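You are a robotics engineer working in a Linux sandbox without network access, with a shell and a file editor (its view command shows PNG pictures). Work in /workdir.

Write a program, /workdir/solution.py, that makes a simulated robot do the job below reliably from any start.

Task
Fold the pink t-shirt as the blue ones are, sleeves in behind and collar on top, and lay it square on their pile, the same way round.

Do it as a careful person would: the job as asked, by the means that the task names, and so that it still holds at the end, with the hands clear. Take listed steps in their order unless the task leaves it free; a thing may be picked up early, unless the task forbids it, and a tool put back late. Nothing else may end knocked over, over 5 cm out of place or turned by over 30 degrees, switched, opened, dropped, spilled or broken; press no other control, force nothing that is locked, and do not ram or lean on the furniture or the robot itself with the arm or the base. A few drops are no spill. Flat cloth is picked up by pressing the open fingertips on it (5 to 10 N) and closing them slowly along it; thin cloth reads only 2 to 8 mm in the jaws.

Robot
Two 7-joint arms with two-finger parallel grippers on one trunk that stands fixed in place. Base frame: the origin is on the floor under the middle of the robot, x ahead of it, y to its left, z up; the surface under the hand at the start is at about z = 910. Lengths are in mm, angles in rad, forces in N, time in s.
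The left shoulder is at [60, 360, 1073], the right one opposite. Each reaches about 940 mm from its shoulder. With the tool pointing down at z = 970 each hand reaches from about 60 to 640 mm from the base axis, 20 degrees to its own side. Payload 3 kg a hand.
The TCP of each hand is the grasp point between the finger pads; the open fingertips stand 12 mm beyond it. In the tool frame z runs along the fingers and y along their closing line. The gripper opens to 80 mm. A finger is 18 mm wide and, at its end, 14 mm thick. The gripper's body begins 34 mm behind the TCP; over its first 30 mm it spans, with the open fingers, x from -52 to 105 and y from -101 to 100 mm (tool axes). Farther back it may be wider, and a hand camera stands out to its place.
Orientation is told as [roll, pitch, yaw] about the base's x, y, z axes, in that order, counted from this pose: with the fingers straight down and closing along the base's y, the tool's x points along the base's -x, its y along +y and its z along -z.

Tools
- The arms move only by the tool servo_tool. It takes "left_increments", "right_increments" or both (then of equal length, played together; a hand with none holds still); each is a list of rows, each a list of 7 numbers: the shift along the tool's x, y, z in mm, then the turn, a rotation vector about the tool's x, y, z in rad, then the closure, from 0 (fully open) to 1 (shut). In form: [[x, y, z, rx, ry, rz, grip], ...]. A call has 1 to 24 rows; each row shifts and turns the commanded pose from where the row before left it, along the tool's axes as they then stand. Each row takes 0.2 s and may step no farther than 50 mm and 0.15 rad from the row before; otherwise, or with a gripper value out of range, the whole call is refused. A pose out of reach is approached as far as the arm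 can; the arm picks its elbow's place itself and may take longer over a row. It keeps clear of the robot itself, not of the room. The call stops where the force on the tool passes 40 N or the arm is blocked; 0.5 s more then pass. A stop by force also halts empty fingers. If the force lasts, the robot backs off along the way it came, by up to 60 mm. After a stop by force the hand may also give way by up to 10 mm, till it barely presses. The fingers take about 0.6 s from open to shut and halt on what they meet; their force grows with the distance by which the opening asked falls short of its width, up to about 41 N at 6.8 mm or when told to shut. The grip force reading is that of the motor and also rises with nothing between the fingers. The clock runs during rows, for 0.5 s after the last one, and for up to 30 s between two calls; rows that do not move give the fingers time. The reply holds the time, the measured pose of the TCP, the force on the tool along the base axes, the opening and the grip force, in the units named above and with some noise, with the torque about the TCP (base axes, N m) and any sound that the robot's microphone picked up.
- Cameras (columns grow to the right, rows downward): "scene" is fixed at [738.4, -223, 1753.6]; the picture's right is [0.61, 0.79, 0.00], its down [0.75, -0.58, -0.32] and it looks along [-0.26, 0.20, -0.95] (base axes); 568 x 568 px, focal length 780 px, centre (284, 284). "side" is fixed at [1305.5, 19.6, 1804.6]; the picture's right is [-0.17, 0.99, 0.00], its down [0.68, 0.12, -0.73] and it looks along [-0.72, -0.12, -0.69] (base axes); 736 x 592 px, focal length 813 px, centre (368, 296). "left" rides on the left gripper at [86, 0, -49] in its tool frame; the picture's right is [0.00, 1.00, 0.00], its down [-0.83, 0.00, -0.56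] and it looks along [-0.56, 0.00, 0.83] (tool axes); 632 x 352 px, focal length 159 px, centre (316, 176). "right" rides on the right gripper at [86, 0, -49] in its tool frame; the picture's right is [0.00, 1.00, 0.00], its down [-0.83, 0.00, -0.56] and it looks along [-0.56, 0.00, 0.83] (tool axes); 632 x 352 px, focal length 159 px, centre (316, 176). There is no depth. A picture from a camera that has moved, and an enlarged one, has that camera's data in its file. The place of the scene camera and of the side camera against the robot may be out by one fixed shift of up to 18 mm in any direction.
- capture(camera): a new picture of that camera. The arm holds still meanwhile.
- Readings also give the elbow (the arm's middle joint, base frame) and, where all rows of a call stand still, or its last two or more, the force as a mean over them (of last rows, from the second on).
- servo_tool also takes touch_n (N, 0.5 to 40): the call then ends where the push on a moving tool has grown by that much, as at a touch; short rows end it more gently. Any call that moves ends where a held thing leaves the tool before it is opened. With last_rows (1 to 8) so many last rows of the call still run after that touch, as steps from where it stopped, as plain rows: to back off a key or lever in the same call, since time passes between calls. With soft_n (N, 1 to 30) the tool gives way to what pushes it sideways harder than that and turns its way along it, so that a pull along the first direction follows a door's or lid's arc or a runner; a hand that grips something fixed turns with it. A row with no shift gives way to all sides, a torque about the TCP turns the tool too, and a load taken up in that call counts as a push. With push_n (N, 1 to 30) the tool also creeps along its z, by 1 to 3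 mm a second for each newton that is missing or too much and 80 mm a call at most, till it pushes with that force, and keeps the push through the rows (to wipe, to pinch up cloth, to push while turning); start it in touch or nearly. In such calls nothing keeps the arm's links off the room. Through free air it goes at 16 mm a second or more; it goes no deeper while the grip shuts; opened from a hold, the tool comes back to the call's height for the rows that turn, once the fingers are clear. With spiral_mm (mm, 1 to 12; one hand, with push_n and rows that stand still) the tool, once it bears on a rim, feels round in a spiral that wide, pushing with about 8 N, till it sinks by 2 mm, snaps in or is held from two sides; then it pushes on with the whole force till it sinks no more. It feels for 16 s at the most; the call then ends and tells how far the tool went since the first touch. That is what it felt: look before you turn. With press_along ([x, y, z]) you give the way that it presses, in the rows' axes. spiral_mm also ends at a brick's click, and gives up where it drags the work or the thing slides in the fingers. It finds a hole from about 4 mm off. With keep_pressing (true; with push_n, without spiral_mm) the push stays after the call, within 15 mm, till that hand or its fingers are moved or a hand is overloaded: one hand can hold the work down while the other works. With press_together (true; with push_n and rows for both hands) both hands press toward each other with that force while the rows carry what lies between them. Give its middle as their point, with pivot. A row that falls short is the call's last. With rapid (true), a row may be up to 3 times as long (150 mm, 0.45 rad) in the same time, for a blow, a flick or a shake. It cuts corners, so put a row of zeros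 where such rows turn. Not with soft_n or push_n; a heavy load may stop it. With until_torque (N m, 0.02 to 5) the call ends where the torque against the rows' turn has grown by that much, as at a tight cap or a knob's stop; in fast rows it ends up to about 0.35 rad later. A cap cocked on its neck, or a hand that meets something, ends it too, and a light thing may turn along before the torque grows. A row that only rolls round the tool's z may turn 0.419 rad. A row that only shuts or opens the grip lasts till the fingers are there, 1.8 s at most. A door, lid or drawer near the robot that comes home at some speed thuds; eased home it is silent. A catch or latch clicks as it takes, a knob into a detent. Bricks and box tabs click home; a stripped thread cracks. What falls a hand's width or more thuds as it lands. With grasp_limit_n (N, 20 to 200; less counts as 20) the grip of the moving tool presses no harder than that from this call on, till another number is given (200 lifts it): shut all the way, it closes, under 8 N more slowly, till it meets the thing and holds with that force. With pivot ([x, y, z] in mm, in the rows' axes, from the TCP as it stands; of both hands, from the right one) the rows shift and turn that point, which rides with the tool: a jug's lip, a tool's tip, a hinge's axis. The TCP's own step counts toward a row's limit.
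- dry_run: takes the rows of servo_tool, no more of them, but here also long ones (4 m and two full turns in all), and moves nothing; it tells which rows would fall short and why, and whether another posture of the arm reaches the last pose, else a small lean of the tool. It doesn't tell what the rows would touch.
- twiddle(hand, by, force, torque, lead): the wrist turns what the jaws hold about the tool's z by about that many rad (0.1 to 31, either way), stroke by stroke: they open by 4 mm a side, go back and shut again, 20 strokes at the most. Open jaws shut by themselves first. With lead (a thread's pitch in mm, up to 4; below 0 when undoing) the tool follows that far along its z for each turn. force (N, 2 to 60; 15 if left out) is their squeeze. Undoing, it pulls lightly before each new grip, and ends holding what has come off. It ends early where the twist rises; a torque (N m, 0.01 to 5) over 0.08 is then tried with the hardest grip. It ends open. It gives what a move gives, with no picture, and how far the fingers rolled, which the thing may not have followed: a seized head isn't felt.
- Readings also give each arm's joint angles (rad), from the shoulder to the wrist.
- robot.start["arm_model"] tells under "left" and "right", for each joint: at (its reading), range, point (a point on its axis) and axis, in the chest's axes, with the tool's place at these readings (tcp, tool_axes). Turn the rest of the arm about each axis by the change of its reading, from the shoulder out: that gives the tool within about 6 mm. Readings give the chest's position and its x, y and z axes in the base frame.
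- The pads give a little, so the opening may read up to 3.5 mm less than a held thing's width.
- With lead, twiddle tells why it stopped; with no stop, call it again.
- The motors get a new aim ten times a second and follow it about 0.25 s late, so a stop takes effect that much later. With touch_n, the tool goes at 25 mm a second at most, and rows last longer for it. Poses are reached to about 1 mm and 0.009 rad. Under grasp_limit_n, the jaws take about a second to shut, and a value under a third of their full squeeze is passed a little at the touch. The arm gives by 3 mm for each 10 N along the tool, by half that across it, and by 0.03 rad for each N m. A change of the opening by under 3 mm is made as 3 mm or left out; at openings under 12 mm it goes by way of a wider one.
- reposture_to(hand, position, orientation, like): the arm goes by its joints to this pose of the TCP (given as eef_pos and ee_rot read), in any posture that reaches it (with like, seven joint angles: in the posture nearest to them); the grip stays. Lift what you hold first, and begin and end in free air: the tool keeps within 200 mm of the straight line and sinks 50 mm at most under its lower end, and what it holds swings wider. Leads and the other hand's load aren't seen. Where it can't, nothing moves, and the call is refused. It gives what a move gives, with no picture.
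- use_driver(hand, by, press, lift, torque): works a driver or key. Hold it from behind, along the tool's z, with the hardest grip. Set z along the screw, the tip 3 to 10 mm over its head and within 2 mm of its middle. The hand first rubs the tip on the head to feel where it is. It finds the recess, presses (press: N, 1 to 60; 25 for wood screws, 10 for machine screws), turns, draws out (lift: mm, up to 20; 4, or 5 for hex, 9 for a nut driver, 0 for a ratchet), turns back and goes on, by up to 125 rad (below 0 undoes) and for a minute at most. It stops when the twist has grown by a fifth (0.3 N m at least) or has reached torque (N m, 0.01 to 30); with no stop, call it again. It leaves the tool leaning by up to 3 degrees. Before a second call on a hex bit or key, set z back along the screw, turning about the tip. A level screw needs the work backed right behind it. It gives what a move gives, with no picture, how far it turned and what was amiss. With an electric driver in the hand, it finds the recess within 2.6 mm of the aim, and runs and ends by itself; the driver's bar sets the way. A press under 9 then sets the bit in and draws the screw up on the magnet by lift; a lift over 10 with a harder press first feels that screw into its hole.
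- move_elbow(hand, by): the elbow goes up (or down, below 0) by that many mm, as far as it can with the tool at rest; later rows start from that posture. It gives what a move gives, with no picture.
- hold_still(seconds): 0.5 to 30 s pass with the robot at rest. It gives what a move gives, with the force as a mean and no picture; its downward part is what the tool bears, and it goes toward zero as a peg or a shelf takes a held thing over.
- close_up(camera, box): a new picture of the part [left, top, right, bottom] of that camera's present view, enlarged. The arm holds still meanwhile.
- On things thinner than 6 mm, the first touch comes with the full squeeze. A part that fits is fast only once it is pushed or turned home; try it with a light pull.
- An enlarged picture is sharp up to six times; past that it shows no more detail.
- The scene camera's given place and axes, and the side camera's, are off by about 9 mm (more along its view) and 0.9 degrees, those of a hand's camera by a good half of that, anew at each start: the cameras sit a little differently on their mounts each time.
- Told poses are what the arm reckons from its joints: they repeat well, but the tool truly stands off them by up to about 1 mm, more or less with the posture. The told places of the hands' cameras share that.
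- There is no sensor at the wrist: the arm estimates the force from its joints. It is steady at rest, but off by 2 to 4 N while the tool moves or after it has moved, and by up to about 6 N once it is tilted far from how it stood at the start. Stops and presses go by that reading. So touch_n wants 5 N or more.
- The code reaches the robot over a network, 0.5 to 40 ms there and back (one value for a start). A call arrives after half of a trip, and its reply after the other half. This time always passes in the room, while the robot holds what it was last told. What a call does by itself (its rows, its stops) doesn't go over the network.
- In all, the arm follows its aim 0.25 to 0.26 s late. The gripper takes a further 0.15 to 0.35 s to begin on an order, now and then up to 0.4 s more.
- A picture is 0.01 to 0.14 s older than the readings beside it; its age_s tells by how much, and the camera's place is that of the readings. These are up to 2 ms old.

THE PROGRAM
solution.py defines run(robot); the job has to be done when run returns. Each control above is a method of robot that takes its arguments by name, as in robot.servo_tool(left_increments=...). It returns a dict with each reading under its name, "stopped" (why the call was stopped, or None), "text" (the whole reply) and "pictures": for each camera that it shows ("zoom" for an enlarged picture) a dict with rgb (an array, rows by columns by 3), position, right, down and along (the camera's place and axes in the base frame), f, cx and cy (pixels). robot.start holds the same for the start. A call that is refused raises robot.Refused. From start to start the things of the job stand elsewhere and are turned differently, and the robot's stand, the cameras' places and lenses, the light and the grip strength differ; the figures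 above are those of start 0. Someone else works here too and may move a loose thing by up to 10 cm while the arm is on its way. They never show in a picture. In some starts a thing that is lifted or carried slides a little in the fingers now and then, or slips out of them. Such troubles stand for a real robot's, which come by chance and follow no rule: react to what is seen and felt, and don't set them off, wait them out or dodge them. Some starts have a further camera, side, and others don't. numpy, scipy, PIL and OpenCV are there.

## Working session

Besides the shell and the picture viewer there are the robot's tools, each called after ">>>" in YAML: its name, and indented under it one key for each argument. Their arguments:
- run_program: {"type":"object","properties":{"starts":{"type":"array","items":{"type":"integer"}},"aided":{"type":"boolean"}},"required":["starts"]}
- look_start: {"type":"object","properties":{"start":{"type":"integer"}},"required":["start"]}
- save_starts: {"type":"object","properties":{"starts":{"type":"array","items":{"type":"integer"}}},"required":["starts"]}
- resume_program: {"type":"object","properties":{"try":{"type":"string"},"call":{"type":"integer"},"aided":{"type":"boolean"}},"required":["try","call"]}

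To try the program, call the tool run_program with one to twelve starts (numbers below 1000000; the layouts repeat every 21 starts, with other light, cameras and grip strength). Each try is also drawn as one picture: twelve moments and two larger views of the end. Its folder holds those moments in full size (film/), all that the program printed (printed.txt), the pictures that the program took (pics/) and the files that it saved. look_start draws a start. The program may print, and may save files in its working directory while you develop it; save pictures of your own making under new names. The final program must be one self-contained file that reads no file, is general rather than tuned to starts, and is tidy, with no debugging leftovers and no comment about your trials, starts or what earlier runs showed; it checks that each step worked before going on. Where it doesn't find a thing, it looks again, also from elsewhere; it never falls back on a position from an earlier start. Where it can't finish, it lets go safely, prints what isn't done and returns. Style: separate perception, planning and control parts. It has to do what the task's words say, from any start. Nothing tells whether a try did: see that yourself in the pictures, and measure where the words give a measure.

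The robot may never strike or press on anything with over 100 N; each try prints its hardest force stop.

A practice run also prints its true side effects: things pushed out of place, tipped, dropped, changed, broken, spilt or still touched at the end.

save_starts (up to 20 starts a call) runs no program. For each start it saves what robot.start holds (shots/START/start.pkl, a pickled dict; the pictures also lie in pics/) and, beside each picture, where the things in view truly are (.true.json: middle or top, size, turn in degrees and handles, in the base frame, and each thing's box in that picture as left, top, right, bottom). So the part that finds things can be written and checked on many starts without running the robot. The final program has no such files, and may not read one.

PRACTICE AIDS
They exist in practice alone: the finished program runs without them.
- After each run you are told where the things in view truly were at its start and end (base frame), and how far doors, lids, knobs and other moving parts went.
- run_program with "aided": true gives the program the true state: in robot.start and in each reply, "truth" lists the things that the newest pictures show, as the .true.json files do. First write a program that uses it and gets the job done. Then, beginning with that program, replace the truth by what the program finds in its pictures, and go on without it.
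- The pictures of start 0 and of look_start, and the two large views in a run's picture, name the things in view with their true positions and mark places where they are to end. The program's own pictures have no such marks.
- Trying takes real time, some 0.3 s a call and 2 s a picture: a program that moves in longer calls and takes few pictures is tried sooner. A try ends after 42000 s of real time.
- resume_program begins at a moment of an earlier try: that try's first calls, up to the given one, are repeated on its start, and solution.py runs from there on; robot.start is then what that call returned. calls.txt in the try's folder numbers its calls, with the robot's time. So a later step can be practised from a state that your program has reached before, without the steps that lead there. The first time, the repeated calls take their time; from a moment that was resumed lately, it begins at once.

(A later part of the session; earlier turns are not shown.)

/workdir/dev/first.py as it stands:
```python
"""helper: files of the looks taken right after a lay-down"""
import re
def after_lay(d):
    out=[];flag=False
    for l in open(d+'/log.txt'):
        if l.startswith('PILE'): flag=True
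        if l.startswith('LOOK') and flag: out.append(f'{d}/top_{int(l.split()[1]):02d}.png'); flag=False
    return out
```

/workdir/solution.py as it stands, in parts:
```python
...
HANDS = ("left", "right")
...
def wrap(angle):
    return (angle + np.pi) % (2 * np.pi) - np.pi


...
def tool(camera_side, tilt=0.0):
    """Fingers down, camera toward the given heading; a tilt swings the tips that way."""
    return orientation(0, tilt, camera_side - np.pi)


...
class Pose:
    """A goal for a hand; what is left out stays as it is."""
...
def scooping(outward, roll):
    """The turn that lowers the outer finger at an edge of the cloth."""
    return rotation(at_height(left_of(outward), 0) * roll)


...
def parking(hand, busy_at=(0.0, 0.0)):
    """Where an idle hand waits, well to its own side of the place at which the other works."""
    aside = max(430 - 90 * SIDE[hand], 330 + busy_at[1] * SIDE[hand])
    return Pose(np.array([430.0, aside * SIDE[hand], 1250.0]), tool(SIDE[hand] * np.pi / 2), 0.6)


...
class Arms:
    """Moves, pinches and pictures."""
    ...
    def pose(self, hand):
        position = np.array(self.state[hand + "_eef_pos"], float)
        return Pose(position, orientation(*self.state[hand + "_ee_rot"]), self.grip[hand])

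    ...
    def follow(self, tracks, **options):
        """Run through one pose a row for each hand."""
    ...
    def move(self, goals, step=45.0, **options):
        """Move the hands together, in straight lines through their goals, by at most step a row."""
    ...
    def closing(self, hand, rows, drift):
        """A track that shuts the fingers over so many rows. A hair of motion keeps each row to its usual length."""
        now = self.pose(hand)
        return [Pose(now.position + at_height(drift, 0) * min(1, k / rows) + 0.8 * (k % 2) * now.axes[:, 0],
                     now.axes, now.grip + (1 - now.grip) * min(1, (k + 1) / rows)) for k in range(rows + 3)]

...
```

View /workdir/tmp/a.png

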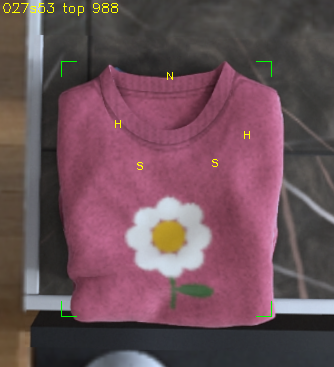

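```bash
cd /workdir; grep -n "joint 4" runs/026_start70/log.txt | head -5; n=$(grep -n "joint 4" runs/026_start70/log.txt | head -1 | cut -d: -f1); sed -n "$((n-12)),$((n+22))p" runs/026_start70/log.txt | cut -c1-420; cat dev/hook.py
```

```text
234:288[take/pinch] t=480.9 w=7794  |l [430, 341, 1250] F[1, 2, -1] 32.4 |r [853, -280, 950] F[0, 1, -1] 12.9 ['right hand out of reach, approached as far as the arm can: row 6 (row 6: joint 4 at its end (1 is at the shoulder); short by 2.0 mm and 0.0 rad)']
235:289[hang/draw_out] t=482.9 w=7825  |l [430, 340, 1250] F[1, 2, 0] 32.4 |r [853, -280, 949] F[0, 1, -1] 0.0 ['right hand out of reach, approached as far as the arm can: row 1 (row 1: joint 4 at its end (1 is at the shoulder); short by 15.0 mm and 0.07 rad)']
236:290[draw_out/carry] t=483.7 w=7838  |l [430, 340, 1250] F[2, 2, -1] 32.4 |r [856, -280, 960] F[0, 1, -1] 0.0 ['right hand out of reach, approached as far as the arm can: row 1 (row 1: joint 4 at its end (1 is at the shoulder); short by 31.0 mm and 0.087 rad)']
239:292[look_at_shirt/look] t=487.7 w=7845  |l [430, 340, 1250] F[2, 2, -1] 32.4 |r [854, -292, 1052] F[0, 0, -1] 39.0 ['right hand out of reach, approached as far as the arm can: row 1 (row 1: joint 4 at its end (1 is at the shoulder); short by 58.0 mm and 0.262 rad)']
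241:293[look_at_shirt/look] t=489.1 w=7848  |l [430, 340, 1250] F[2, 2, -1] 32.4 |r [854, -291, 1054] F[0, 1, -1] 80.1 ['right hand out of reach, approached as far as the arm can: row 1 (row 1: joint 4 at its end (1 is at the shoulder); short by 62.0 mm and 0.279 rad)']
274[lift/carry] t=461.9 w=7581  |l [564, 8, 1396] F[1, 1, -1] 3.6 |r [724, -327, 1395] F[0, 2, -1] 5.7 
275[lay_to_far_end/carry] t=463.9 w=7624  |l [490, -29, 1048] F[1, 1, -1] 3.6 |r [653, -362, 1048] F[-1, 2, -2] 5.4 
276[lay_to_far_end/carry] t=466.4 w=7680  |l [669, 53, 932] F[1, 3, -1] 3.6 |r [828, -273, 934] F[-1, 3, -1] 5.4 
277[lay_to_far_end/release] t=470.0 w=7727  |l [670, 54, 1022] F[1, 2, -1] 32.4 |r [826, -273, 1023] F[0, 1, 0] 32.4 
278[look_at_shirt/look] t=471.7 w=7730  |l [432, 340, 1248] F[2, 2, -2] 32.4 |r [523, -197, 1291] F[2, 0, -3] 80.1 
280[look_at_shirt/look] t=472.7 w=7732  |l [429, 340, 1253] F[2, 1, -1] 32.4 |r [614, -108, 1296] F[0, 0, 1] 80.1 
LOOK 18 call 283 area 71986 collar False hem False flat False {'collar': 20, 'side': 178, 'corner': 217, 'hem': 193} 136.0 (0.48, 954.0)
STEP hang
284[take/hover] t=476.4 w=7738  |l [430, 340, 1250] F[1, 3, -2] 32.4 |r [867, -302, 1015] F[0, 1, -1] 51.9 ['right hand out of reach, approached as far as the arm can: row 9 (row 9: the arm is stretched; short by 17.0 mm and 0.087 rad)']
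STILL True 0.98 0.0
286[take/pinch] t=477.7 w=7745  |l [430, 341, 1250] F[1, 2, -1] 32.4 |r [864, -287, 961] F[0, 1, -2] 51.9 ['right hand out of reach, approached as far as the arm can: row 3 (row 3: the arm is stretched; short by 11.0 mm and 0.017 rad)']
287[take/pinch] t=478.8 w=7759  |l [429, 341, 1250] F[1, 2, -1] 32.4 |r [864, -285, 952] F[1, 1, -1] 51.9 
288[take/pinch] t=480.9 w=7794  |l [430, 341, 1250] F[1, 2, -1] 32.4 |r [853, -280, 950] F[0, 1, -1] 12.9 ['right hand out of reach, approached as far as the arm can: row 6 (row 6: joint 4 at its end (1 is at the shoulder); short by 2.0 mm and 0.0 rad)']
289[hang/draw_out] t=482.9 w=7825  |l [430, 340, 1250] F[1, 2, 0] 32.4 |r [853, -280, 949] F[0, 1, -1] 0.0 ['right hand out of reach, approached as far as the arm can: row 1 (row 1: joint 4 at its end (1 is at the shoulder); short by 15.0 mm and 0.07 rad)']
290[draw_out/carry] t=483.7 w=7838  |l [430, 340, 1250] F[2, 2, -1] 32.4 |r [856, -280, 960] F[0, 1, -1] 0.0 ['right hand out of reach, approached as far as the arm can: row 1 (row 1: joint 4 at its end (1 is at the shoulder); short by 31.0 mm and 0.087 rad)']
SETBACK Looking again: a move fell short.
291[let_go/release] t=486.5 w=7844  |l [430, 340, 1250] F[2, 2, -1] 32.4 |r [858, -293, 1047] F[0, 0, -2] 32.1 
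292[look_at_shirt/look] t=487.7 w=7845  |l [430, 340, 1250] F[2, 2, -1] 32.4 |r [854, -292, 1052] F[0, 0, -1] 39.0 ['right hand out of reach, approached as far as the arm can: row 1 (row 1: joint 4 at its end (1 is at the shoulder); short by 58.0 mm and 0.262 rad)']
SETBACK Starting over: a move fell short.
293[look_at_shirt/look] t=489.1 w=7848  |l [430, 340, 1250] F[2, 2, -1] 32.4 |r [854, -291, 1054] F[0, 1, -1] 80.1 ['right hand out of reach, approached as far as the arm can: row 1 (row 1: joint 4 at its end (1 is at the shoulder); short by 62.0 mm and 0.279 rad)']
SETBACK Starting over: a move fell short.
294[look_at_shirt/look] t=489.9 w=7849  |l [430, 340, 1250] F[2, 2, -1] 32.4 |r [853, -290, 1056] F[0, 0, -1] 80.1 ['right hand out of reach, approached as far as the arm can: row 1 (row 1: joint 4 at its end (1 is at the shoulder); short by 62.0 mm and 0.279 rad)']
SETBACK Not done: a move fell short.
295[_run_code/stand_clear] t=491.2 w=7852  |l [430, 340, 1250] F[2, 2, -1] 32.4 |r [852, -291, 1057] F[0, 0, -1] 75.9 ['right hand out of reach, approached as far as the arm can: row 1 (row 1: joint 4 at its end (1 is at the shoulder); short by 41.0 mm and 0.035 rad)']
SETBACK The hands could not be moved clear: a move fell short.


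# ---- development hook (not part of the final program)
import pickle as _pk, time as _tm, sys as _sy, traceback as _tb
_LOG = open('log.txt', 'w'); _T0 = _tm.time(); _S = dict(n=0, k=0, truth=None)
def log(*a): _LOG.write(' '.join(map(str, a)) + '\n'); _LOG.flush()
def _slip(f, kw):
    spec = _S.get('slip')
    fr = _sy._getframe(1); names = []
    while fr: names.append(fr.f_code.co_name); fr = fr.f_back
    if not spec or spec[0] not in names or 'carry' not in names or 'drag' in names: return f(**kw)
    _S['hits'] = _S.get('hits', 0) + 1
    if _S['hits'] != spec[1]: return f(**kw)
    hand = spec[2] if spec[2] + '_increments' in kw else OTHER[spec[2]]
    f(**{k: v[:max(1, int(len(v) * spec[3]))] if k.endswith('increments') else v for k, v in kw.items()})
    f(**{hand + '_increments': [[0] * 6 + [0.4]] * 5}); rep = dict(f(**{hand + '_increments': [[0] * 6 + [1.0]] * 4}))
    rep['stopped'] = 'INJECTED slip'; return rep
class _Spy:
    def __init__(s, r): s._r = r; s.start = r.start; s.Refused = r.Refused; _S['truth'] = r.start.get('truth')
    def __getattr__(s, name):
        f = getattr(s._r, name)
        def call(**kw):
            rep = _slip(f, kw) if name == 'servo_tool' else f(**kw); _S['n'] += 1
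            if rep.get('truth'): _S['truth'] = rep['truth']
            if name not in ('capture', 'close_up'):
                fr = _sy._getframe(1); names = []
                while fr: names.append(fr.f_code.co_name); fr = fr.f_back
                tag = '/'.join([x for x in names if x not in ('follow', 'move', 'run', '_run', 'wrapped', '<module>', 'main')][:2][::-1])
                extra = [l for l in rep['text'].split('\n') if not l.startswith(('t:', 'left_', 'right_', 'chest', 'left joints', 'right joints'))]
                log(f"{_S['n']}[{tag}] t={rep['t']:.1f} w={_tm.time()-_T0:.0f} {rep['stopped'] or ''}", *[f"|{h[0]} {np.int_(np.round(rep[h+'_eef_pos'])).tolist()} F{np.int_(np.round(rep[h+'_wrist_force'])).tolist()} {rep[h+'_width']}" for h in HANDS], extra or '')
            return rep
        return call
def _wrap(cls, name, after):
    f = getattr(cls, name)
    def wrapped(self, *a, **k):
        r = f(self, *a, **k); after(self, r, a); return r
    setattr(cls, name, wrapped)
def _seen(job, cloth, a):
    _S['k'] += 1; k = _S['k']
    cv2.imwrite(f'top_{k:02d}.png', np.clip(cloth.view[..., ::-1], 0, 255).astype('u1'))
    _pk.dump(dict(truth=_S['truth'], pile=(job.pile.frame.origin, job.pile.frame.heading, job.pile.length, job.pile.width, job.pile.flower), place=(job.place.origin, job.place.heading), call=_S['n'], table=job.table, top=job.pile_top, mounts=job.arms.mounts), open(f'top_{k:02d}.pkl', 'wb'))
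    fit = ShirtFit(cloth)
    if _tm.time() - _T0 > _S.get('cap', 1e9): raise GiveUp('wall cap')
    t = [t for t in _S['truth'] or [] if 'pink' in t['name']]
    log(f'LOOK {k} call {_S["n"]} area {cloth.area:.0f} collar {bool(find_collar(cloth))} hem {bool(find_hem(cloth))} flat {bool(fit.is_flat)}', {n: int(v) for n, v in fit.misses.items()}, fit.sleeve_reach, *[(x['lies_open'], x['top_z']) for x in t])
def snap(job):
    _S['s'] = _S.get('s', 0) + 1
    for cam in ('left', 'right', 'side' if 'side' in job.arms.robot.start['pictures'] else 'scene'):
        cv2.imwrite(f"snap{_S['s']}_{cam[0]}.png", job.arms.robot.capture(camera=cam)['pictures'][cam]['rgb'][..., ::-1])
_wrap(Job, 'look_at_shirt', _seen)
_wrap(Job, 'survey_room', lambda j, r, a: log('ROOM', j.table, j.pile_top, j.pile, 'edge', j.room.edge, 'place', j.place))
def _still(self, point, view, _f=Cloth.is_still_at):
    near = point + np.array(list(itertools.product(range(-48, 49, 4), repeat=2))); depth = sample(self.depth, near)
    pink = sample(pink_pixels(view).astype(np.uint8), near) > 0.5; ok = _f(self, point, view)
    log('STILL', ok, round(pink[depth > 8].mean(), 2), round(pink[depth < -20].mean(), 2) if (depth < -20).any() else None)
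    if not ok: cv2.imwrite(f'still_{_S["n"]}.png', np.clip(view[..., ::-1], 0, 255).astype('u1'))
    return ok
Cloth.is_still_at = _still
def _moved(view, pile, _f=moved_pile):
    seen = find_pile(view); r = _f(view, pile); cv2.imwrite(f'pile_{_S["n"]}.png', np.clip(view[..., ::-1], 0, 255).astype('u1'))
    log('PILE', seen and (pile.frame.local(seen.frame.world(seen.flower)) - pile.flower).round(1), seen and round(seen.frame.heading - pile.frame.heading, 3), r); return r
moved_pile = _moved
def print(*a): log('SETBACK', *a)
_wrap(Job, 'take_packet', lambda j, r, a: log('LENGTH', r[2]))
_wrap(Job, 'put_on_pile', lambda j, r, a: snap(j))
def _check(self, _f=Job.check_result):
    try: _f(self); log('RESULT good')
    except Setback as e: log('RESULT', e); _S['redo'] = False; raise
    if _S.get('redo'): _S['redo'] = False; raise Setback('FORCED')
Job.check_result = _check
def _suits(self, frame, _f=Room.suits):
    if _S.get('over') == 1: _S['over'] = 2; return False
    return _f(self, frame)
Room.suits = _suits
def _offset(views, frame, _f=hanging_offset):
    r = _f(views, frame); log('OFFSET', _S['n'], round(r, 1))
    for h, v in views.items(): cv2.imwrite(f'land_{_S["n"]}_{h[0]}.png', np.clip(v[..., ::-1], 0, 255).astype('u1'))
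    return r
hanging_offset = _offset
def _plan(*a, _f=plan_spreading):
    r = _f(*a)
    if _S.get('over') == 2: _S['over'] = 0; r = 'crosswise', left_side(a[0], a[-1])
    log('STEP', r[0]); return r
plan_spreading = _plan
_real_run = run
def run(robot):
    if 'variant' in globals(): variant(robot)
    try: _real_run(_Spy(robot))
    except Exception: log(_tb.format_exc()); raise
```

```bash
cd /workdir && sed -n '284,292p' runs/026_start70/calls.txt | cut -c1-300; cat runs/026_start70/pics/285*json 2>/dev/null | head -30; ls runs/026_start70/pics | tail -5; grep -h "out of reach" runs/02[0-6]*/log.txt | sed 's/.*\[\(.*\)\] t=.*(row [0-9]*: \([^;]*\);.*/\1 \2/' | sort | uniq -c | sort -rn | head -30
```

```text
284 476.4 s servo_tool
285 476.4 s capture
286 477.7 s servo_tool
287 478.8 s servo_tool
288 480.9 s servo_tool
289 482.9 s servo_tool
290 483.7 s servo_tool
291 486.5 s servo_tool
292 487.7 s servo_tool
{"position": [543.6, -185.4, 1379.5], "right": [0.0066, -1.0, 0.0036], "down": [-0.9989, -0.0063, 0.0468], "along": [-0.0468, -0.0039, -0.9989], "f": 635.7, "cx": 300.0, "cy": 224.0, "age_s": 0.042}322_zoom.png
323_zoom.json
323_zoom.png
325_right.json
325_right.png
     19 take/hover the arm would meet the other arm
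      7 draw_out/carry the arm would meet the other arm
      4 take/hover the arm is stretched
      4 brush_in/hover joint 7 at its end (1 is at the shoulder)
      3 look_at_shirt/look joint 4 at its end (1 is at the shoulder)
      2 let_go/release the arm would meet the other arm
      1 take/pinch the arm is stretched
      1 take/pinch joint 4 at its end (1 is at the shoulder)
      1 take/hover joint 1 at its end (1 is at the shoulder)
      1 lift/carry the arm would meet the other arm
      1 hang/draw_out joint 4 at its end (1 is at the shoulder)
      1 draw_out/carry joint 4 at its end (1 is at the shoulder)
      1 _run_code/stand_clear joint 4 at its end (1 is at the shoulder)
```

```bash
cd /workdir && cat runs/026_start70/pics/285_right.json; echo; cp solution.py tmp/solution_res.py; cat src/[0-3]_*.py > solution.py; cat >> solution.py <<'EOF'

def run(robot):
    arms = Arms(robot)
    log = open('log.txt', 'w')
    def say(tag):
        s = arms.state
        extra = [l for l in s['text'].split('\n') if 'reach' in l or 'refus' in l]
        log.write(f"{tag} t={s['t']:.1f} {np.round(s['right_eef_pos']).tolist()} rot {s['right_ee_rot']} J {s['right_joint angles']} elbow {s['right_elbow']} {extra}\n"); log.flush()
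    def attempt(tag, f):
        try: f(); say(tag + ' ok'); return True
        except (Setback, robot.Refused) as e: say(tag + f' FAIL {e}'); return False
    home = robot.start['right_joint angles']
    attempt('park', lambda: arms.move({h: parking(h) for h in HANDS}, step=90))
    for k, (side, tilt, far) in enumerate([(1.57, -0.0, 900), (-1.57, 0, 900), (0, 0.6, 990), (2.0, -0.3, 900), (-1.2, 0.3, 920), (1.2, 0.3, 920), (0.8, 0.5, 960), (-0.8, .5, 960)]):
        axes = scooping(np.array([1.0, 0]), 0.12) @ tool(side, tilt)
        attempt(f'--{k} near', lambda: arms.move({'right': Pose(np.array([700, -300, 1100.]), axes)}, step=90))
        attempt('far', lambda: arms.move({'right': Pose(np.array([far, -300, 1060.]), axes)}, step=90))
        attempt('down', lambda: arms.move({'right': Pose(np.array([far, -290, 1000.]), axes)}, step=25))
        attempt('drift', lambda: arms.move({'right': Pose(arms.pose('right').position - [20, 0, 0])}, step=3))
        if attempt('back', lambda: arms.move({'right': parking('right')}, step=90)): continue
        goal = parking('right')
        def repost():
            arms.state = robot.reposture_to(hand='right', position=goal.position.tolist(), orientation=[0, 0, float(wrap(-np.pi / 2 - np.pi))], like=home)
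        attempt('reposture', repost)
        attempt('back2', lambda: arms.move({'right': parking('right')}, step=90))
EOF
python3 -m py_compile solution.py
```

```text
cat: runs/026_start70/pics/285_right.json: No such file or directory
```

```bash
cd /workdir && tail -25 solution.py | cut -c1-160 && ls runs | tail -3
```

```text
def run(robot):
    arms = Arms(robot)
    log = open('log.txt', 'w')
    def say(tag):
        s = arms.state
        extra = [l for l in s['text'].split('\n') if 'reach' in l or 'refus' in l]
        log.write(f"{tag} t={s['t']:.1f} {np.round(s['right_eef_pos']).tolist()} rot {s['right_ee_rot']} J {s['right_joint angles']} elbow {s['right_elbow']} {e
    def attempt(tag, f):
        try: f(); say(tag + ' ok'); return True
        except (Setback, robot.Refused) as e: say(tag + f' FAIL {e}'); return False
    home = robot.start['right_joint angles']
    attempt('park', lambda: arms.move({h: parking(h) for h in HANDS}, step=90))
    for k, (side, tilt, far) in enumerate([(1.57, -0.0, 900), (-1.57, 0, 900), (0, 0.6, 990), (2.0, -0.3, 900), (-1.2, 0.3, 920), (1.2, 0.3, 920), (0.8, 0.5, 96
        axes = scooping(np.array([1.0, 0]), 0.12) @ tool(side, tilt)
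        attempt(f'--{k} near', lambda: arms.move({'right': Pose(np.array([700, -300, 1100.]), axes)}, step=90))
        attempt('far', lambda: arms.move({'right': Pose(np.array([far, -300, 1060.]), axes)}, step=90))
        attempt('down', lambda: arms.move({'right': Pose(np.array([far, -290, 1000.]), axes)}, step=25))
        attempt('drift', lambda: arms.move({'right': Pose(arms.pose('right').position - [20, 0, 0])}, step=3))
        if attempt('back', lambda: arms.move({'right': parking('right')}, step=90)): continue
        goal = parking('right')
        def repost():
            arms.state = robot.reposture_to(hand='right', position=goal.position.tolist(), orientation=[0, 0, float(wrap(-np.pi / 2 - np.pi))], like=home)
        attempt('reposture', repost)
        attempt('back2', lambda: arms.move({'right': parking('right')}, step=90))
026_start74
026_start75
027_start53
```

>>> run_program:
  starts: [0]
  aided: true

```text
start 0: the program ran to its end; ended at 83 s after 41 calls; force stops 0; side effects: none; picture: runs/028_start0/film.png
truly, at the start (base frame, mm): pink t-shirt middle [701.0, -168.0, 944.0], its own corners (two of the hem, then the upper outer ends) [[637.0, -171.0, 912.0], [693.0, -163.0, 911.0], [741.0, -261.0, 911.0], [653.0, -99.0, 911.0]], the middle of its top edge [791.0, -180.0, 911.0], 20% lying open; folded blue t-shirt middle [497.0, 97.0, 941.0], turned -83.0 degrees; folded blue t-shirt middle [509.0, 106.0, 920.0], turned -86.0 degrees
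truly, at the end (base frame, mm): pink t-shirt middle [701.0, -168.0, 944.0], its own corners (two of the hem, then the upper outer ends) [[637.0, -171.0, 912.0], [693.0, -163.0, 911.0], [741.0, -261.0, 911.0], [653.0, -99.0, 911.0]], the middle of its top edge [791.0, -180.0, 911.0], 20% lying open; folded blue t-shirt middle [497.0, 97.0, 941.0], turned -83.0 degrees; folded blue t-shirt middle [509.0, 106.0, 920.0], turned -86.0 degrees
```

```bash
cd /workdir && cut -c1-330 runs/028_start0/log.txt
```

```text
park ok t=2.5 [431.0, -520.0, 1249.0] rot [-0.002, 0.0, 1.576] J [0.11, -0.524, -0.382, 2.087, -0.187, 1.545, -1.798] elbow [-28.0, -401.0, 1385.0] []
--0 near ok t=5.2 [701.0, -301.0, 1101.0] rot [-0.122, -0.003, -1.58] J [0.127, 0.367, -0.047, 1.471, 0.024, 1.428, 1.656] elbow [248.9, -340.1, 1339.0] []
far FAIL a move fell short t=7.1 [804.0, -300.0, 1079.0] rot [-0.121, 0.004, -1.567] J [0.087, 1.016, -0.037, 0.442, 0.044, 1.805, 1.641] elbow [371.1, -336.0, 1169.1] ['right hand out of reach, approached as far as the arm can: row 2 (row 2: the arm is stretched; short by 29.0 mm and 0.0 rad)']
down FAIL a move fell short t=8.0 [805.0, -300.0, 1078.0] rot [-0.121, 0.004, -1.567] J [0.087, 1.012, -0.037, 0.452, 0.044, 1.798, 1.641] elbow [371.0, -335.9, 1171.0] ['right hand out of reach, approached as far as the arm can: row 1 (row 1: the arm is stretched; short by 24.0 mm and 0.0 rad)']
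drift ok t=10.6 [784.0, -300.0, 1078.0] rot [-0.122, 0.002, -1.567] J [0.105, 0.738, -0.049, 0.937, 0.042, 1.59, 1.634] elbow [332.0, -335.0, 1251.0] []
back ok t=13.4 [429.0, -518.0, 1249.0] rot [-0.004, -0.003, 1.569] J [-0.072, -0.506, -0.253, 2.101, -0.115, 1.531, -1.859] elbow [-25.0, -374.8, 1388.0] []
--1 near ok t=15.1 [700.0, -300.0, 1098.0] rot [0.125, 0.004, 1.569] J [0.122, 0.363, -0.04, 1.482, 0.021, 1.422, -1.489] elbow [248.0, -339.9, 1338.8] []
far FAIL a move fell short t=16.7 [804.0, -301.0, 1080.0] rot [0.119, 0.003, 1.567] J [0.086, 0.99, -0.028, 0.487, 0.03, 1.784, -1.494] elbow [368.9, -335.8, 1176.9] ['right hand out of reach, approached as far as the arm can: row 2 (row 2: the arm is stretched; short by 30.0 mm and 0.0 rad)']
down FAIL a move fell short t=17.5 [805.0, -300.0, 1078.0] rot [0.12, 0.004, 1.567] J [0.087, 0.991, -0.028, 0.49, 0.03, 1.78, -1.494] elbow [368.9, -335.8, 1176.9] ['right hand out of reach, approached as far as the arm can: row 1 (row 1: the arm is stretched; short by 24.0 mm and 0.0 rad)']
drift ok t=19.4 [786.0, -301.0, 1078.0] rot [0.119, 0.003, 1.567] J [0.093, 0.744, -0.024, 0.925, 0.023, 1.59, -1.494] elbow [334.1, -337.0, 1250.0] []
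back ok t=22.0 [432.0, -521.0, 1250.0] rot [0.002, -0.004, 1.576] J [-0.122, -0.483, -0.216, 2.084, -0.098, 1.534, -1.887] elbow [-16.9, -368.1, 1390.1] []
--2 near ok t=23.8 [701.0, -301.0, 1101.0] rot [0.002, 0.482, -3.138] J [0.264, 0.066, -0.169, 2.08, -0.072, 0.518, -2.993] elbow [161.8, -346.9, 1383.1] []
far FAIL a move fell short t=26.2 [938.0, -301.0, 1067.0] rot [0.0, 0.482, 3.14] J [0.103, 1.112, -0.099, 0.494, 0.059, 1.058, -3.075] elbow [379.0, -335.1, 1140.2] ['right hand out of reach, approached as far as the arm can: row 4 (row 4: the arm is stretched; short by 53.0 mm and 0.0 rad)']
down FAIL a move fell short t=27.0 [938.0, -301.0, 1066.0] rot [0.0, 0.48, 3.14] J [0.103, 1.112, -0.099, 0.494, 0.059, 1.058, -3.075] elbow [379.2, -335.0, 1138.8] ['right hand out of reach, approached as far as the arm can: row 1 (row 1: the arm is stretched; short by 20.0 mm and 0.0 rad)']
drift ok t=29.7 [916.0, -301.0, 1065.0] rot [0.0, 0.48, 3.14] J [0.127, 0.855, -0.098, 0.956, 0.047, 0.853, -3.081] elbow [351.1, -331.1, 1218.0] []
back ok t=31.9 [428.0, -519.0, 1250.0] rot [-0.004, 0.0, 1.569] J [-0.059, -0.506, -0.258, 2.096, -0.124, 1.534, -1.854] elbow [-25.1, -376.0, 1388.1] []
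--3 near ok t=34.5 [700.0, -300.0, 1100.0] rot [-0.117, -0.246, -1.121] J [0.0, 0.309, 0.195, 1.592, -0.339, 1.314, 1.421] elbow [233.0, -343.9, 1350.1] []
far FAIL a move fell short t=36.5 [832.0, -299.0, 1072.0] rot [-0.11, -0.246, -1.108] J [0.12, 1.052, 0.124, 0.435, -0.377, 1.691, 1.267] elbow [372.2, -312.0, 1158.9] ['right hand out of reach, approached as far as the arm can: row 3 (row 3: the arm is stretched; short by 70.0 mm and 0.0 rad)']
down FAIL a move fell short t=37.2 [833.0, -299.0, 1071.0] rot [-0.108, -0.248, -1.11] J [0.119, 1.038, 0.122, 0.461, -0.374, 1.677, 1.272] elbow [369.8, -313.0, 1163.0] ['right hand out of reach, approached as far as the arm can: row 1 (row 1: the arm is stretched; short by 24.0 mm and 0.0 rad)']
drift ok t=39.3 [812.0, -299.0, 1071.0] rot [-0.112, -0.248, -1.101] J [0.084, 0.777, 0.127, 0.923, -0.36, 1.489, 1.33] elbow [338.0, -325.9, 1241.1] []
back ok t=41.7 [429.0, -519.0, 1250.0] rot [-0.002, -0.002, 1.578] J [-0.215, -0.49, -0.147, 2.1, -0.066, 1.527, -1.918] elbow [-17.9, -355.1, 1390.0] []
--4 near ok t=43.4 [702.0, -302.0, 1099.0] rot [0.12, 0.256, 1.967] J [0.044, 0.319, 0.145, 1.573, -0.33, 1.333, -1.676] elbow [236.0, -340.0, 1347.1] []
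far FAIL a move fell short t=44.9 [826.0, -303.0, 1076.0] rot [0.115, 0.253, 1.963] J [0.14, 1.028, 0.04, 0.459, -0.311, 1.705, -1.82] elbow [370.0, -312.9, 1166.0] ['right hand out of reach, approached as far as the arm can: row 2 (row 2: the arm is stretched; short by 21.0 mm and 0.0 rad)']
down FAIL a move fell short t=45.6 [827.0, -302.0, 1076.0] rot [0.113, 0.253, 1.972] J [0.147, 1.063, 0.03, 0.4, -0.302, 1.726, -1.838] elbow [371.9, -311.9, 1155.0] ['right hand out of reach, approached as far as the arm can: row 1 (row 1: the arm is stretched; short by 23.0 mm and 0.0 rad)']
drift ok t=47.5 [808.0, -302.0, 1076.0] rot [0.113, 0.255, 1.972] J [0.119, 0.768, 0.059, 0.918, -0.314, 1.513, -1.768] elbow [336.0, -322.1, 1243.0] []
back ok t=50.2 [431.0, -516.0, 1250.0] rot [0.003, 0.0, 1.568] J [-0.192, -0.483, -0.155, 2.091, -0.073, 1.532, -1.895] elbow [-16.0, -358.0, 1391.0] []
--5 near ok t=53.9 [698.0, -303.0, 1101.0] rot [-0.115, 0.255, -1.974] J [-0.166, 0.271, 0.202, 1.655, 0.239, 1.229, 1.908] elbow [223.1, -369.9, 1355.9] []
far FAIL a move fell short t=55.7 [838.0, -301.0, 1074.0] rot [-0.114, 0.257, -1.974] J [-0.038, 1.059, 0.152, 0.426, 0.148, 1.655, 2.007] elbow [375.8, -360.0, 1157.0] ['right hand out of reach, approached as far as the arm can: row 2 (row 2: the arm is stretched; short by 8.0 mm and 0.0 rad)']
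down FAIL a move fell short t=57.2 [838.0, -300.0, 1071.0] rot [-0.114, 0.255, -1.974] J [-0.044, 1.04, 0.157, 0.468, 0.145, 1.634, 2.005] elbow [374.0, -361.0, 1161.7] ['right hand out of reach, approached as far as the arm can: row 1 (row 1: the arm is stretched; short by 20.0 mm and 0.0 rad)']
drift ok t=59.1 [819.0, -301.0, 1072.0] rot [-0.114, 0.257, -1.974] J [-0.035, 0.782, 0.079, 0.92, 0.225, 1.443, 1.951] elbow [340.9, -363.1, 1239.0] []
back ok t=62.0 [430.0, -519.0, 1251.0] rot [-0.002, 0.005, 1.579] J [-0.237, -0.487, -0.126, 2.094, -0.063, 1.527, -1.927] elbow [-16.1, -352.0, 1391.0] []
--6 near ok t=66.5 [702.0, -305.0, 1101.0] rot [-0.098, 0.417, -2.393] J [1.948, -1.215, -1.398, 1.822, -1.045, 1.234, -3.257] elbow [242.9, -601.0, 1197.1] []
far FAIL a move fell short t=69.5 [888.0, -300.0, 1070.0] rot [-0.094, 0.41, -2.389] J [2.784, -1.436, -1.267, 0.595, -1.466, 1.538, -3.646] elbow [378.1, -394.9, 1140.0] ['right hand out of reach, approached as far as the arm can: row 3 (row 3: joint 7 at its end (1 is at the shoulder); short by 73.0 mm and 0.0 rad)']
down FAIL a move fell short t=70.2 [889.0, -298.0, 1067.0] rot [-0.096, 0.41, -2.388] J [2.808, -1.433, -1.271, 0.555, -1.466, 1.536, -3.663] elbow [378.0, -387.0, 1139.9] ['right hand out of reach, approached as far as the arm can: row 1 (row 1: joint 7 at its end (1 is at the shoulder); short by 17.0 mm and 0.0 rad)']
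drift ok t=72.1 [869.0, -299.0, 1067.0] rot [-0.092, 0.417, -2.389] J [2.604, -1.508, -1.227, 0.916, -1.494, 1.527, -3.517] elbow [368.9, -453.9, 1121.0] []
back ok t=74.3 [431.0, -518.0, 1250.0] rot [-0.005, 0.002, 1.572] J [1.314, -1.251, -0.792, 1.995, -0.885, 2.065, -1.091] elbow [46.0, -648.0, 1226.9] []
--7 near ok t=75.8 [698.0, -302.0, 1099.0] rot [0.108, 0.406, 2.382] J [2.201, -1.035, -1.443, 1.73, -1.428, 1.712, -1.562] elbow [282.9, -526.9, 1242.9] []
far FAIL a move fell short t=77.7 [870.0, -299.0, 1074.0] rot [0.087, 0.414, 2.386] J [2.861, -1.299, -1.545, 0.74, -1.827, 1.721, -1.965] elbow [375.0, -365.0, 1159.9] ['right hand out of reach, approached as far as the arm can: row 2 (row 2: joint 1 at its end (1 is at the shoulder); short by 3.0 mm and 0.0 rad)']
down FAIL a move fell short t=78.4 [872.0, -299.0, 1072.0] rot [0.087, 0.414, 2.384] J [2.871, -1.302, -1.55, 0.723, -1.829, 1.716, -1.969] elbow [374.9, -362.2, 1159.2] ['right hand out of reach, approached as far as the arm can: row 1 (row 1: joint 1 at its end (1 is at the shoulder); short by 21.0 mm and 0.0 rad)']
drift ok t=80.3 [851.0, -299.0, 1073.0] rot [0.087, 0.414, 2.384] J [2.723, -1.288, -1.522, 0.969, -1.791, 1.742, -1.869] elbow [369.9, -407.9, 1165.0] []
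back ok t=82.9 [430.0, -519.0, 1248.0] rot [-0.003, 0.003, 1.573] J [1.513, -1.431, -0.721, 1.97, -1.009, 2.253, -0.963] elbow [97.2, -667.0, 1178.0] []
```

```bash
cd /workdir && python3 - <<'EOF'
s=open('solution.py').read()
s=s.replace("""        attempt('drift', lambda: arms.move({'right': Pose(arms.pose('right').position - [20, 0, 0])}, step=3))
""","""        attempt('push', lambda: arms.follow({'right': [arms.pose('right')] * 3}, push_n=7))
        attempt('close', lambda: arms.follow({'right': arms.closing('right', 8, np.array([-20., 0]))}, push_n=7))
""").replace(", (0.8, 0.5, 960), (-0.8, .5, 960)","")
open('solution.py','w').write(s)
EOF
```

```text
(no output)
```

>>> run_program:
  starts: [0]
  aided: true

```text
start 0: the program ran to its end; ended at 73 s after 39 calls; force stops 0; side effects: none; picture: runs/029_start0/film.png
truly, at the start (base frame, mm): pink t-shirt middle [701.0, -168.0, 944.0], its own corners (two of the hem, then the upper outer ends) [[637.0, -171.0, 912.0], [693.0, -163.0, 911.0], [741.0, -261.0, 911.0], [653.0, -99.0, 911.0]], the middle of its top edge [791.0, -180.0, 911.0], 20% lying open; folded blue t-shirt middle [497.0, 97.0, 941.0], turned -83.0 degrees; folded blue t-shirt middle [509.0, 106.0, 920.0], turned -86.0 degrees
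truly, at the end (base frame, mm): pink t-shirt middle [701.0, -168.0, 944.0], its own corners (two of the hem, then the upper outer ends) [[637.0, -171.0, 912.0], [693.0, -163.0, 911.0], [741.0, -261.0, 911.0], [653.0, -99.0, 911.0]], the middle of its top edge [791.0, -180.0, 911.0], 20% lying open; folded blue t-shirt middle [497.0, 97.0, 941.0], turned -83.0 degrees; folded blue t-shirt middle [509.0, 106.0, 920.0], turned -86.0 degrees
```

```bash
cd /workdir && grep -v "^far\|^down\|near" runs/029_start0/log.txt | cut -c1-300
```

```text
park ok t=2.5 [431.0, -521.0, 1250.0] rot [0.005, 0.002, 1.567] J [0.108, -0.518, -0.382, 2.082, -0.188, 1.552, -1.792] elbow [-26.0, -400.0, 1385.0] []
push ok t=9.2 [805.0, -299.0, 1070.0] rot [-0.117, -0.002, -1.569] J [0.086, 1.119, -0.037, 0.274, 0.042, 1.864, 1.646] elbow [379.0, -336.1, 1136.9] []
close ok t=10.9 [799.0, -299.0, 1058.0] rot [-0.12, -0.002, -1.569] J [0.082, 1.222, -0.037, 0.112, 0.044, 1.929, 1.649] elbow [384.0, -336.0, 1104.0] ['right hand out of reach, approached as far as the arm can: row 4 (row 4: joint 4 at its end (1 is at the shoulder); short by 3.0 mm and 0.0 rad)']
back FAIL a move fell short t=12.9 [799.0, -299.0, 1058.0] rot [-0.12, -0.002, -1.569] J [0.082, 1.222, -0.037, 0.112, 0.044, 1.929, 1.649] elbow [384.0, -336.0, 1104.0] ['right hand out of reach, approached as far as the arm can: row 1 (row 1: joint 4 at its end (1 is at the shoulder); short by 44.
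reposture ok t=17.6 [430.0, -520.0, 1250.0] rot [0.0, 0.0, 1.574] J [1.063, -1.019, -0.826, 2.025, -0.712, 1.866, -1.271] elbow [-3.9, -599.0, 1286.2] []
back2 ok t=18.8 [430.0, -520.0, 1250.0] rot [0.0, 0.0, 1.565] J [1.061, -1.019, -0.826, 2.028, -0.71, 1.862, -1.264] elbow [-3.9, -599.0, 1286.2] []
push ok t=24.2 [802.0, -301.0, 1069.0] rot [0.112, 0.003, 1.575] J [2.801, -1.215, -1.662, 0.672, -1.239, 1.899, -1.216] elbow [369.1, -382.0, 1176.0] []
close ok t=27.4 [779.0, -301.0, 1041.0] rot [0.11, 0.0, 1.576] J [2.569, -1.229, -1.604, 1.049, -1.204, 1.808, -1.073] elbow [356.1, -452.0, 1176.1] []
back ok t=29.2 [429.0, -519.0, 1251.0] rot [0.0, -0.003, 1.564] J [1.36, -1.29, -0.78, 1.983, -0.904, 2.11, -1.052] elbow [56.0, -653.0, 1217.0] []
push ok t=34.9 [936.0, -301.0, 1060.0] rot [-0.002, 0.489, 3.142] J [2.861, -1.424, -1.435, 0.592, -1.752, 1.302, -2.82] elbow [380.9, -368.0, 1130.1] ['right hand out of reach, approached as far as the arm can: row 3 (row 3: joint 1 at its end (1 is at the shoulder); short by 0.0 mm and 0.0 rad)']
close ok t=37.6 [931.0, -300.0, 1032.0] rot [0.002, 0.491, 3.138] J [2.747, -1.459, -1.461, 0.782, -1.763, 1.276, -2.73] elbow [381.1, -404.0, 1117.0] []
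back ok t=39.7 [432.0, -522.0, 1251.0] rot [-0.005, -0.005, 1.574] J [1.389, -1.323, -0.771, 1.976, -0.934, 2.136, -1.052] elbow [64.0, -657.1, 1207.9] []
push ok t=46.0 [821.0, -301.0, 1064.0] rot [-0.113, -0.248, -1.107] J [2.831, -1.189, -1.733, 0.764, -1.447, 1.843, 1.518] elbow [369.0, -374.1, 1177.9] []
close ok t=48.9 [801.0, -308.0, 1039.0] rot [-0.117, -0.248, -1.106] J [2.649, -1.182, -1.695, 1.049, -1.414, 1.796, 1.634] elbow [360.1, -428.1, 1183.1] []
back ok t=51.4 [429.0, -520.0, 1249.0] rot [-0.006, -0.005, 1.576] J [1.578, -1.489, -0.684, 1.958, -1.04, 2.318, -0.929] elbow [113.9, -669.1, 1163.0] []
push ok t=56.2 [818.0, -304.0, 1068.0] rot [0.11, 0.257, 1.971] J [2.829, -1.267, -1.538, 0.754, -1.648, 1.93, -1.566] elbow [371.9, -374.1, 1170.0] []
close ok t=59.1 [798.0, -310.0, 1045.0] rot [0.108, 0.263, 1.97] J [2.646, -1.29, -1.51, 1.045, -1.606, 1.911, -1.443] elbow [364.9, -431.0, 1166.1] []
back ok t=60.9 [431.0, -521.0, 1249.0] rot [-0.004, -0.004, 1.573] J [1.508, -1.429, -0.723, 1.963, -1.004, 2.25, -0.97] elbow [95.0, -667.1, 1178.9] []
push ok t=67.3 [822.0, -300.0, 1062.0] rot [-0.115, 0.265, -1.963] J [2.866, -0.855, -2.595, 0.922, -0.115, 1.421, 2.063] elbow [346.1, -396.1, 1226.8] []
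close ok t=70.3 [802.0, -290.0, 1034.0] rot [-0.112, 0.264, -1.962] J [2.796, -0.757, -2.562, 1.183, -0.106, 1.267, 2.072] elbow [327.0, -408.0, 1254.9] []
back ok t=73.3 [430.0, -520.0, 1249.0] rot [-0.004, -0.004, 1.578] J [1.97, 0.592, -2.595, 2.084, 0.3, 1.578, -2.279] elbow [54.0, -235.0, 1374.9] []
```

```bash
cd /workdir; cp -r src src_027; cat dev/hb.py; python3 dev/hb.py 021 026 2>&1 | tail -50; cat dev/fin.py; cat dev/end.py
```

```text
"""hem corners (truth) across the frame: flat shirt, strip, table packet, on the pile"""
import sys,pickle,glob,re
from first import after_lay
exec(''.join(open(f'src/{n}.py').read() for n in('0_head','1_perception')))
R=[]
for run in sys.argv[1:]:
  for d in sorted(glob.glob(f'runs/{run}_start*'),key=lambda d:int(d.split('start')[1])):
    for f in after_lay(d)[:1]:
      k=int(f[-6:-4]); ld=lambda k:pickle.load(open(f'{d}/top_{k:02d}.pkl','rb')); T=lambda k:[t for t in ld(k)['truth'] if 'pink' in t['name']][0]
      s=find_cloth(cv2.imread(f'{d}/top_{k-2:02d}.png')[...,::-1].astype('f4'),pink_pixels); col=find_collar(s); F0=align_to_sides(s,col[0] if col else Frame(*ld(k)['place']),60,380)
      P=Frame(*ld(k)['pile'][:2]); row=[]
      for kk,F in((k-2,F0),(k-1,F0),(k,P)):
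          t=T(kk); H=F.local(np.array(t['own_corners'])[:2,:2]); H=H[np.argsort(-H[:,1])]; N=F.local(t['neck'][:2])
          row+=[H[0,1]-N[1],H[1,1]-N[1],abs(H[0,0]-N[0]),abs(H[1,0]-N[0])]
      R.append(row); print(d[5:].replace('_start','s'),np.int_(np.round(row)).reshape(3,4).tolist())
R=np.array(R); print(R.mean(0).round().reshape(3,4),R.std(0).round().reshape(3,4))
021s45 [[14, -19, 399, 383], [23, -23, 5, 8], [27, -62, 56, 65]]
021s47 [[48, -72, 400, 385], [53, -75, 5, 4], [91, -100, 36, 66]]
021s48 [[22, 0, 382, 373], [47, -23, 1, 9], [31, -128, 53, 83]]
021s49 [[17, -27, 393, 383], [4, -68, 3, 8], [43, -84, 36, 85]]
021s52 [[13, -14, 407, 381], [27, -15, 8, 17], [17, -81, 38, 63]]
021s53 [[26, -27, 405, 393], [36, -42, 7, 2], [52, -74, 38, 40]]
021s57 [[39, -18, 403, 386], [45, -19, 9, 1], [65, -30, 42, 45]]
021s58 [[34, -20, 393, 371], [39, -32, 2, 25], [60, -72, 41, 79]]
021s63 [[25, -29, 386, 387], [21, -40, 12, 5], [36, -53, 53, 53]]
026s64 [[29, -29, 392, 392], [48, -37, 5, 19], [47, -42, 28, 22]]
026s65 [[21, -7, 396, 388], [32, -13, 7, 5], [60, -41, 22, 28]]
026s66 [[10, -52, 379, 381], [8, -63, 6, 9], [25, -72, 24, 66]]
026s67 [[22, -31, 394, 397], [25, -35, 5, 10], [65, -49, 35, 53]]
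026s68 [[19, -50, 391, 397], [23, -55, 10, 3], [57, -46, 39, 53]]
026s69 [[10, -15, 385, 398], [11, -29, 6, 9], [43, -47, 7, 35]]
026s70 [[24, -69, 378, 397], [9, -75, 15, 12], [78, -83, 31, 58]]
026s71 [[40, -50, 386, 387], [41, -41, 1, 6], [45, -56, 39, 56]]
026s72 [[22, -17, 393, 382], [19, -38, 8, 2], [40, -69, 30, 51]]
026s73 [[24, -35, 393, 402], [34, -37, 2, 1], [52, -48, 33, 47]]
026s74 [[13, -9, 380, 376], [24, -24, 13, 1], [29, -46, 22, 48]]
026s75 [[23, -32, 404, 361], [24, -40, 19, 8], [38, -81, 20, 52]]
[[ 24. -30. 392. 386.]
 [ 28. -39.   7.   8.]
 [ 48. -65.  35.  55.]] [[10. 19.  9. 10.]
 [14. 18.  5.  6.]
 [18. 23. 12. 16.]]
"""fin.py RUN..: final packet measures (pile frame moved as the truth says)"""
import sys,pickle,glob
from first import after_lay
exec(''.join(open(f'src/{n}.py').read() for n in('0_head','1_perception')))
for run in sys.argv[1:]:
  for d,f in [(d,f) for d in sorted(glob.glob(f'runs/{run}_start*'),key=lambda d:int(d.split('start')[1])) for f in after_lay(d)]:
    p=pickle.load(open(f[:-4]+'.pkl','rb')); P=Packet(Frame(*p['pile'][:2]),*p['pile'][2:4],np.array(p['pile'][4]) if len(p['pile'])>4 else np.array([-48.,0]))
    c=find_cloth(cv2.imread(f)[...,::-1].astype('f4'),pink_pixels)
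    if c is None: continue
    k=measure_packet(c,P.frame.heading); b=[t for t in p['truth'] or [] if 'blue' in t['name']]
    T=Frame(np.array(b[0]['centre'][:2]),np.radians(b[0]['yaw']+90)) if b else P.frame
    if not np.isfinite(k.width): print(d,'inf'); continue
    top=[t['top_z'] for t in p['truth'] or [] if 'pink' in t['name']]
    print(d[5:].replace('_start','s'),f'{k.length:.0f}x{k.width:.0f} off',T.local(k.frame.origin).round().astype(int),f'{np.degrees(k.frame.heading-T.heading):.0f}deg pile',P.frame.local(T.origin).round().astype(int),f'out {k.beyond(c.outline).max():.0f} fill {c.area/k.length/k.width:.2f} fl',None if k.flower is None else (k.flower-[k.length/2,0]).round().astype(int),f'cr {creased_share(c,k):.3f}',*top,[x[:12] for x in packet_faults(c,P)])
"""end.py RUN COLS SCALE [starts]: last top view in the pile's frame (collar up), with the pile's true box"""
import sys,pickle,glob,re
from first import after_lay
exec(''.join(open(f'src/{n}.py').read() for n in('0_head','1_perception')))
run,cols,sc=sys.argv[1],int(sys.argv[2]),float(sys.argv[3]); o=[]
ds=[f'runs/{run}_start{s}' for s in sys.argv[4:]] or sorted(glob.glob(f'runs/{run}_start*'),key=lambda d:int(d.split('start')[1]))
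for d,f in [(d,f) for d in ds for f in after_lay(d)]:
    p=pickle.load(open(f[:-4]+'.pkl','rb')); F=Frame(*p['pile'][:2])
    U,V=np.meshgrid(np.arange(150,-150,-sc),np.arange(170,-160,-sc)); P=to_pixels(F.world(np.dstack([V,U]))).astype('f4')
    w=cv2.remap(cv2.imread(f),P[...,0],P[...,1],1); px=lambda v,u:(int((150-u)/sc),int((170-v)/sc))
    for a in(1,-1):
        for b in(1,-1):
            x,y=px(114.5*a,94.5*b); cv2.line(w,(x,y),(x+15*b,y),(0,255,0),1); cv2.line(w,(x,y),(x,y+15*a),(0,255,0),1)
    t=[t for t in p['truth'] or [] if 'pink' in t['name']]
    if t:
        for nm,q in zip('HHSSN',t[0].get('own_corners',t[0].get('corners'))+[t[0]['neck']]): cv2.putText(w,f'{nm}',px(*F.local(q[:2])),0,.35,(0,255,255))
    cv2.putText(w,d[5:].replace('_start','s')+(f" top {t[0]['top_z']:.0f}" if t else ''),(2,12),0,.45,(0,255,255)); o.append(w)
o+=[o[0]*0]*(-len(o)%cols); cv2.imwrite('tmp/a.png',np.vstack([np.hstack(o[k:k+cols]) for k in range(0,len(o),cols)]))
```

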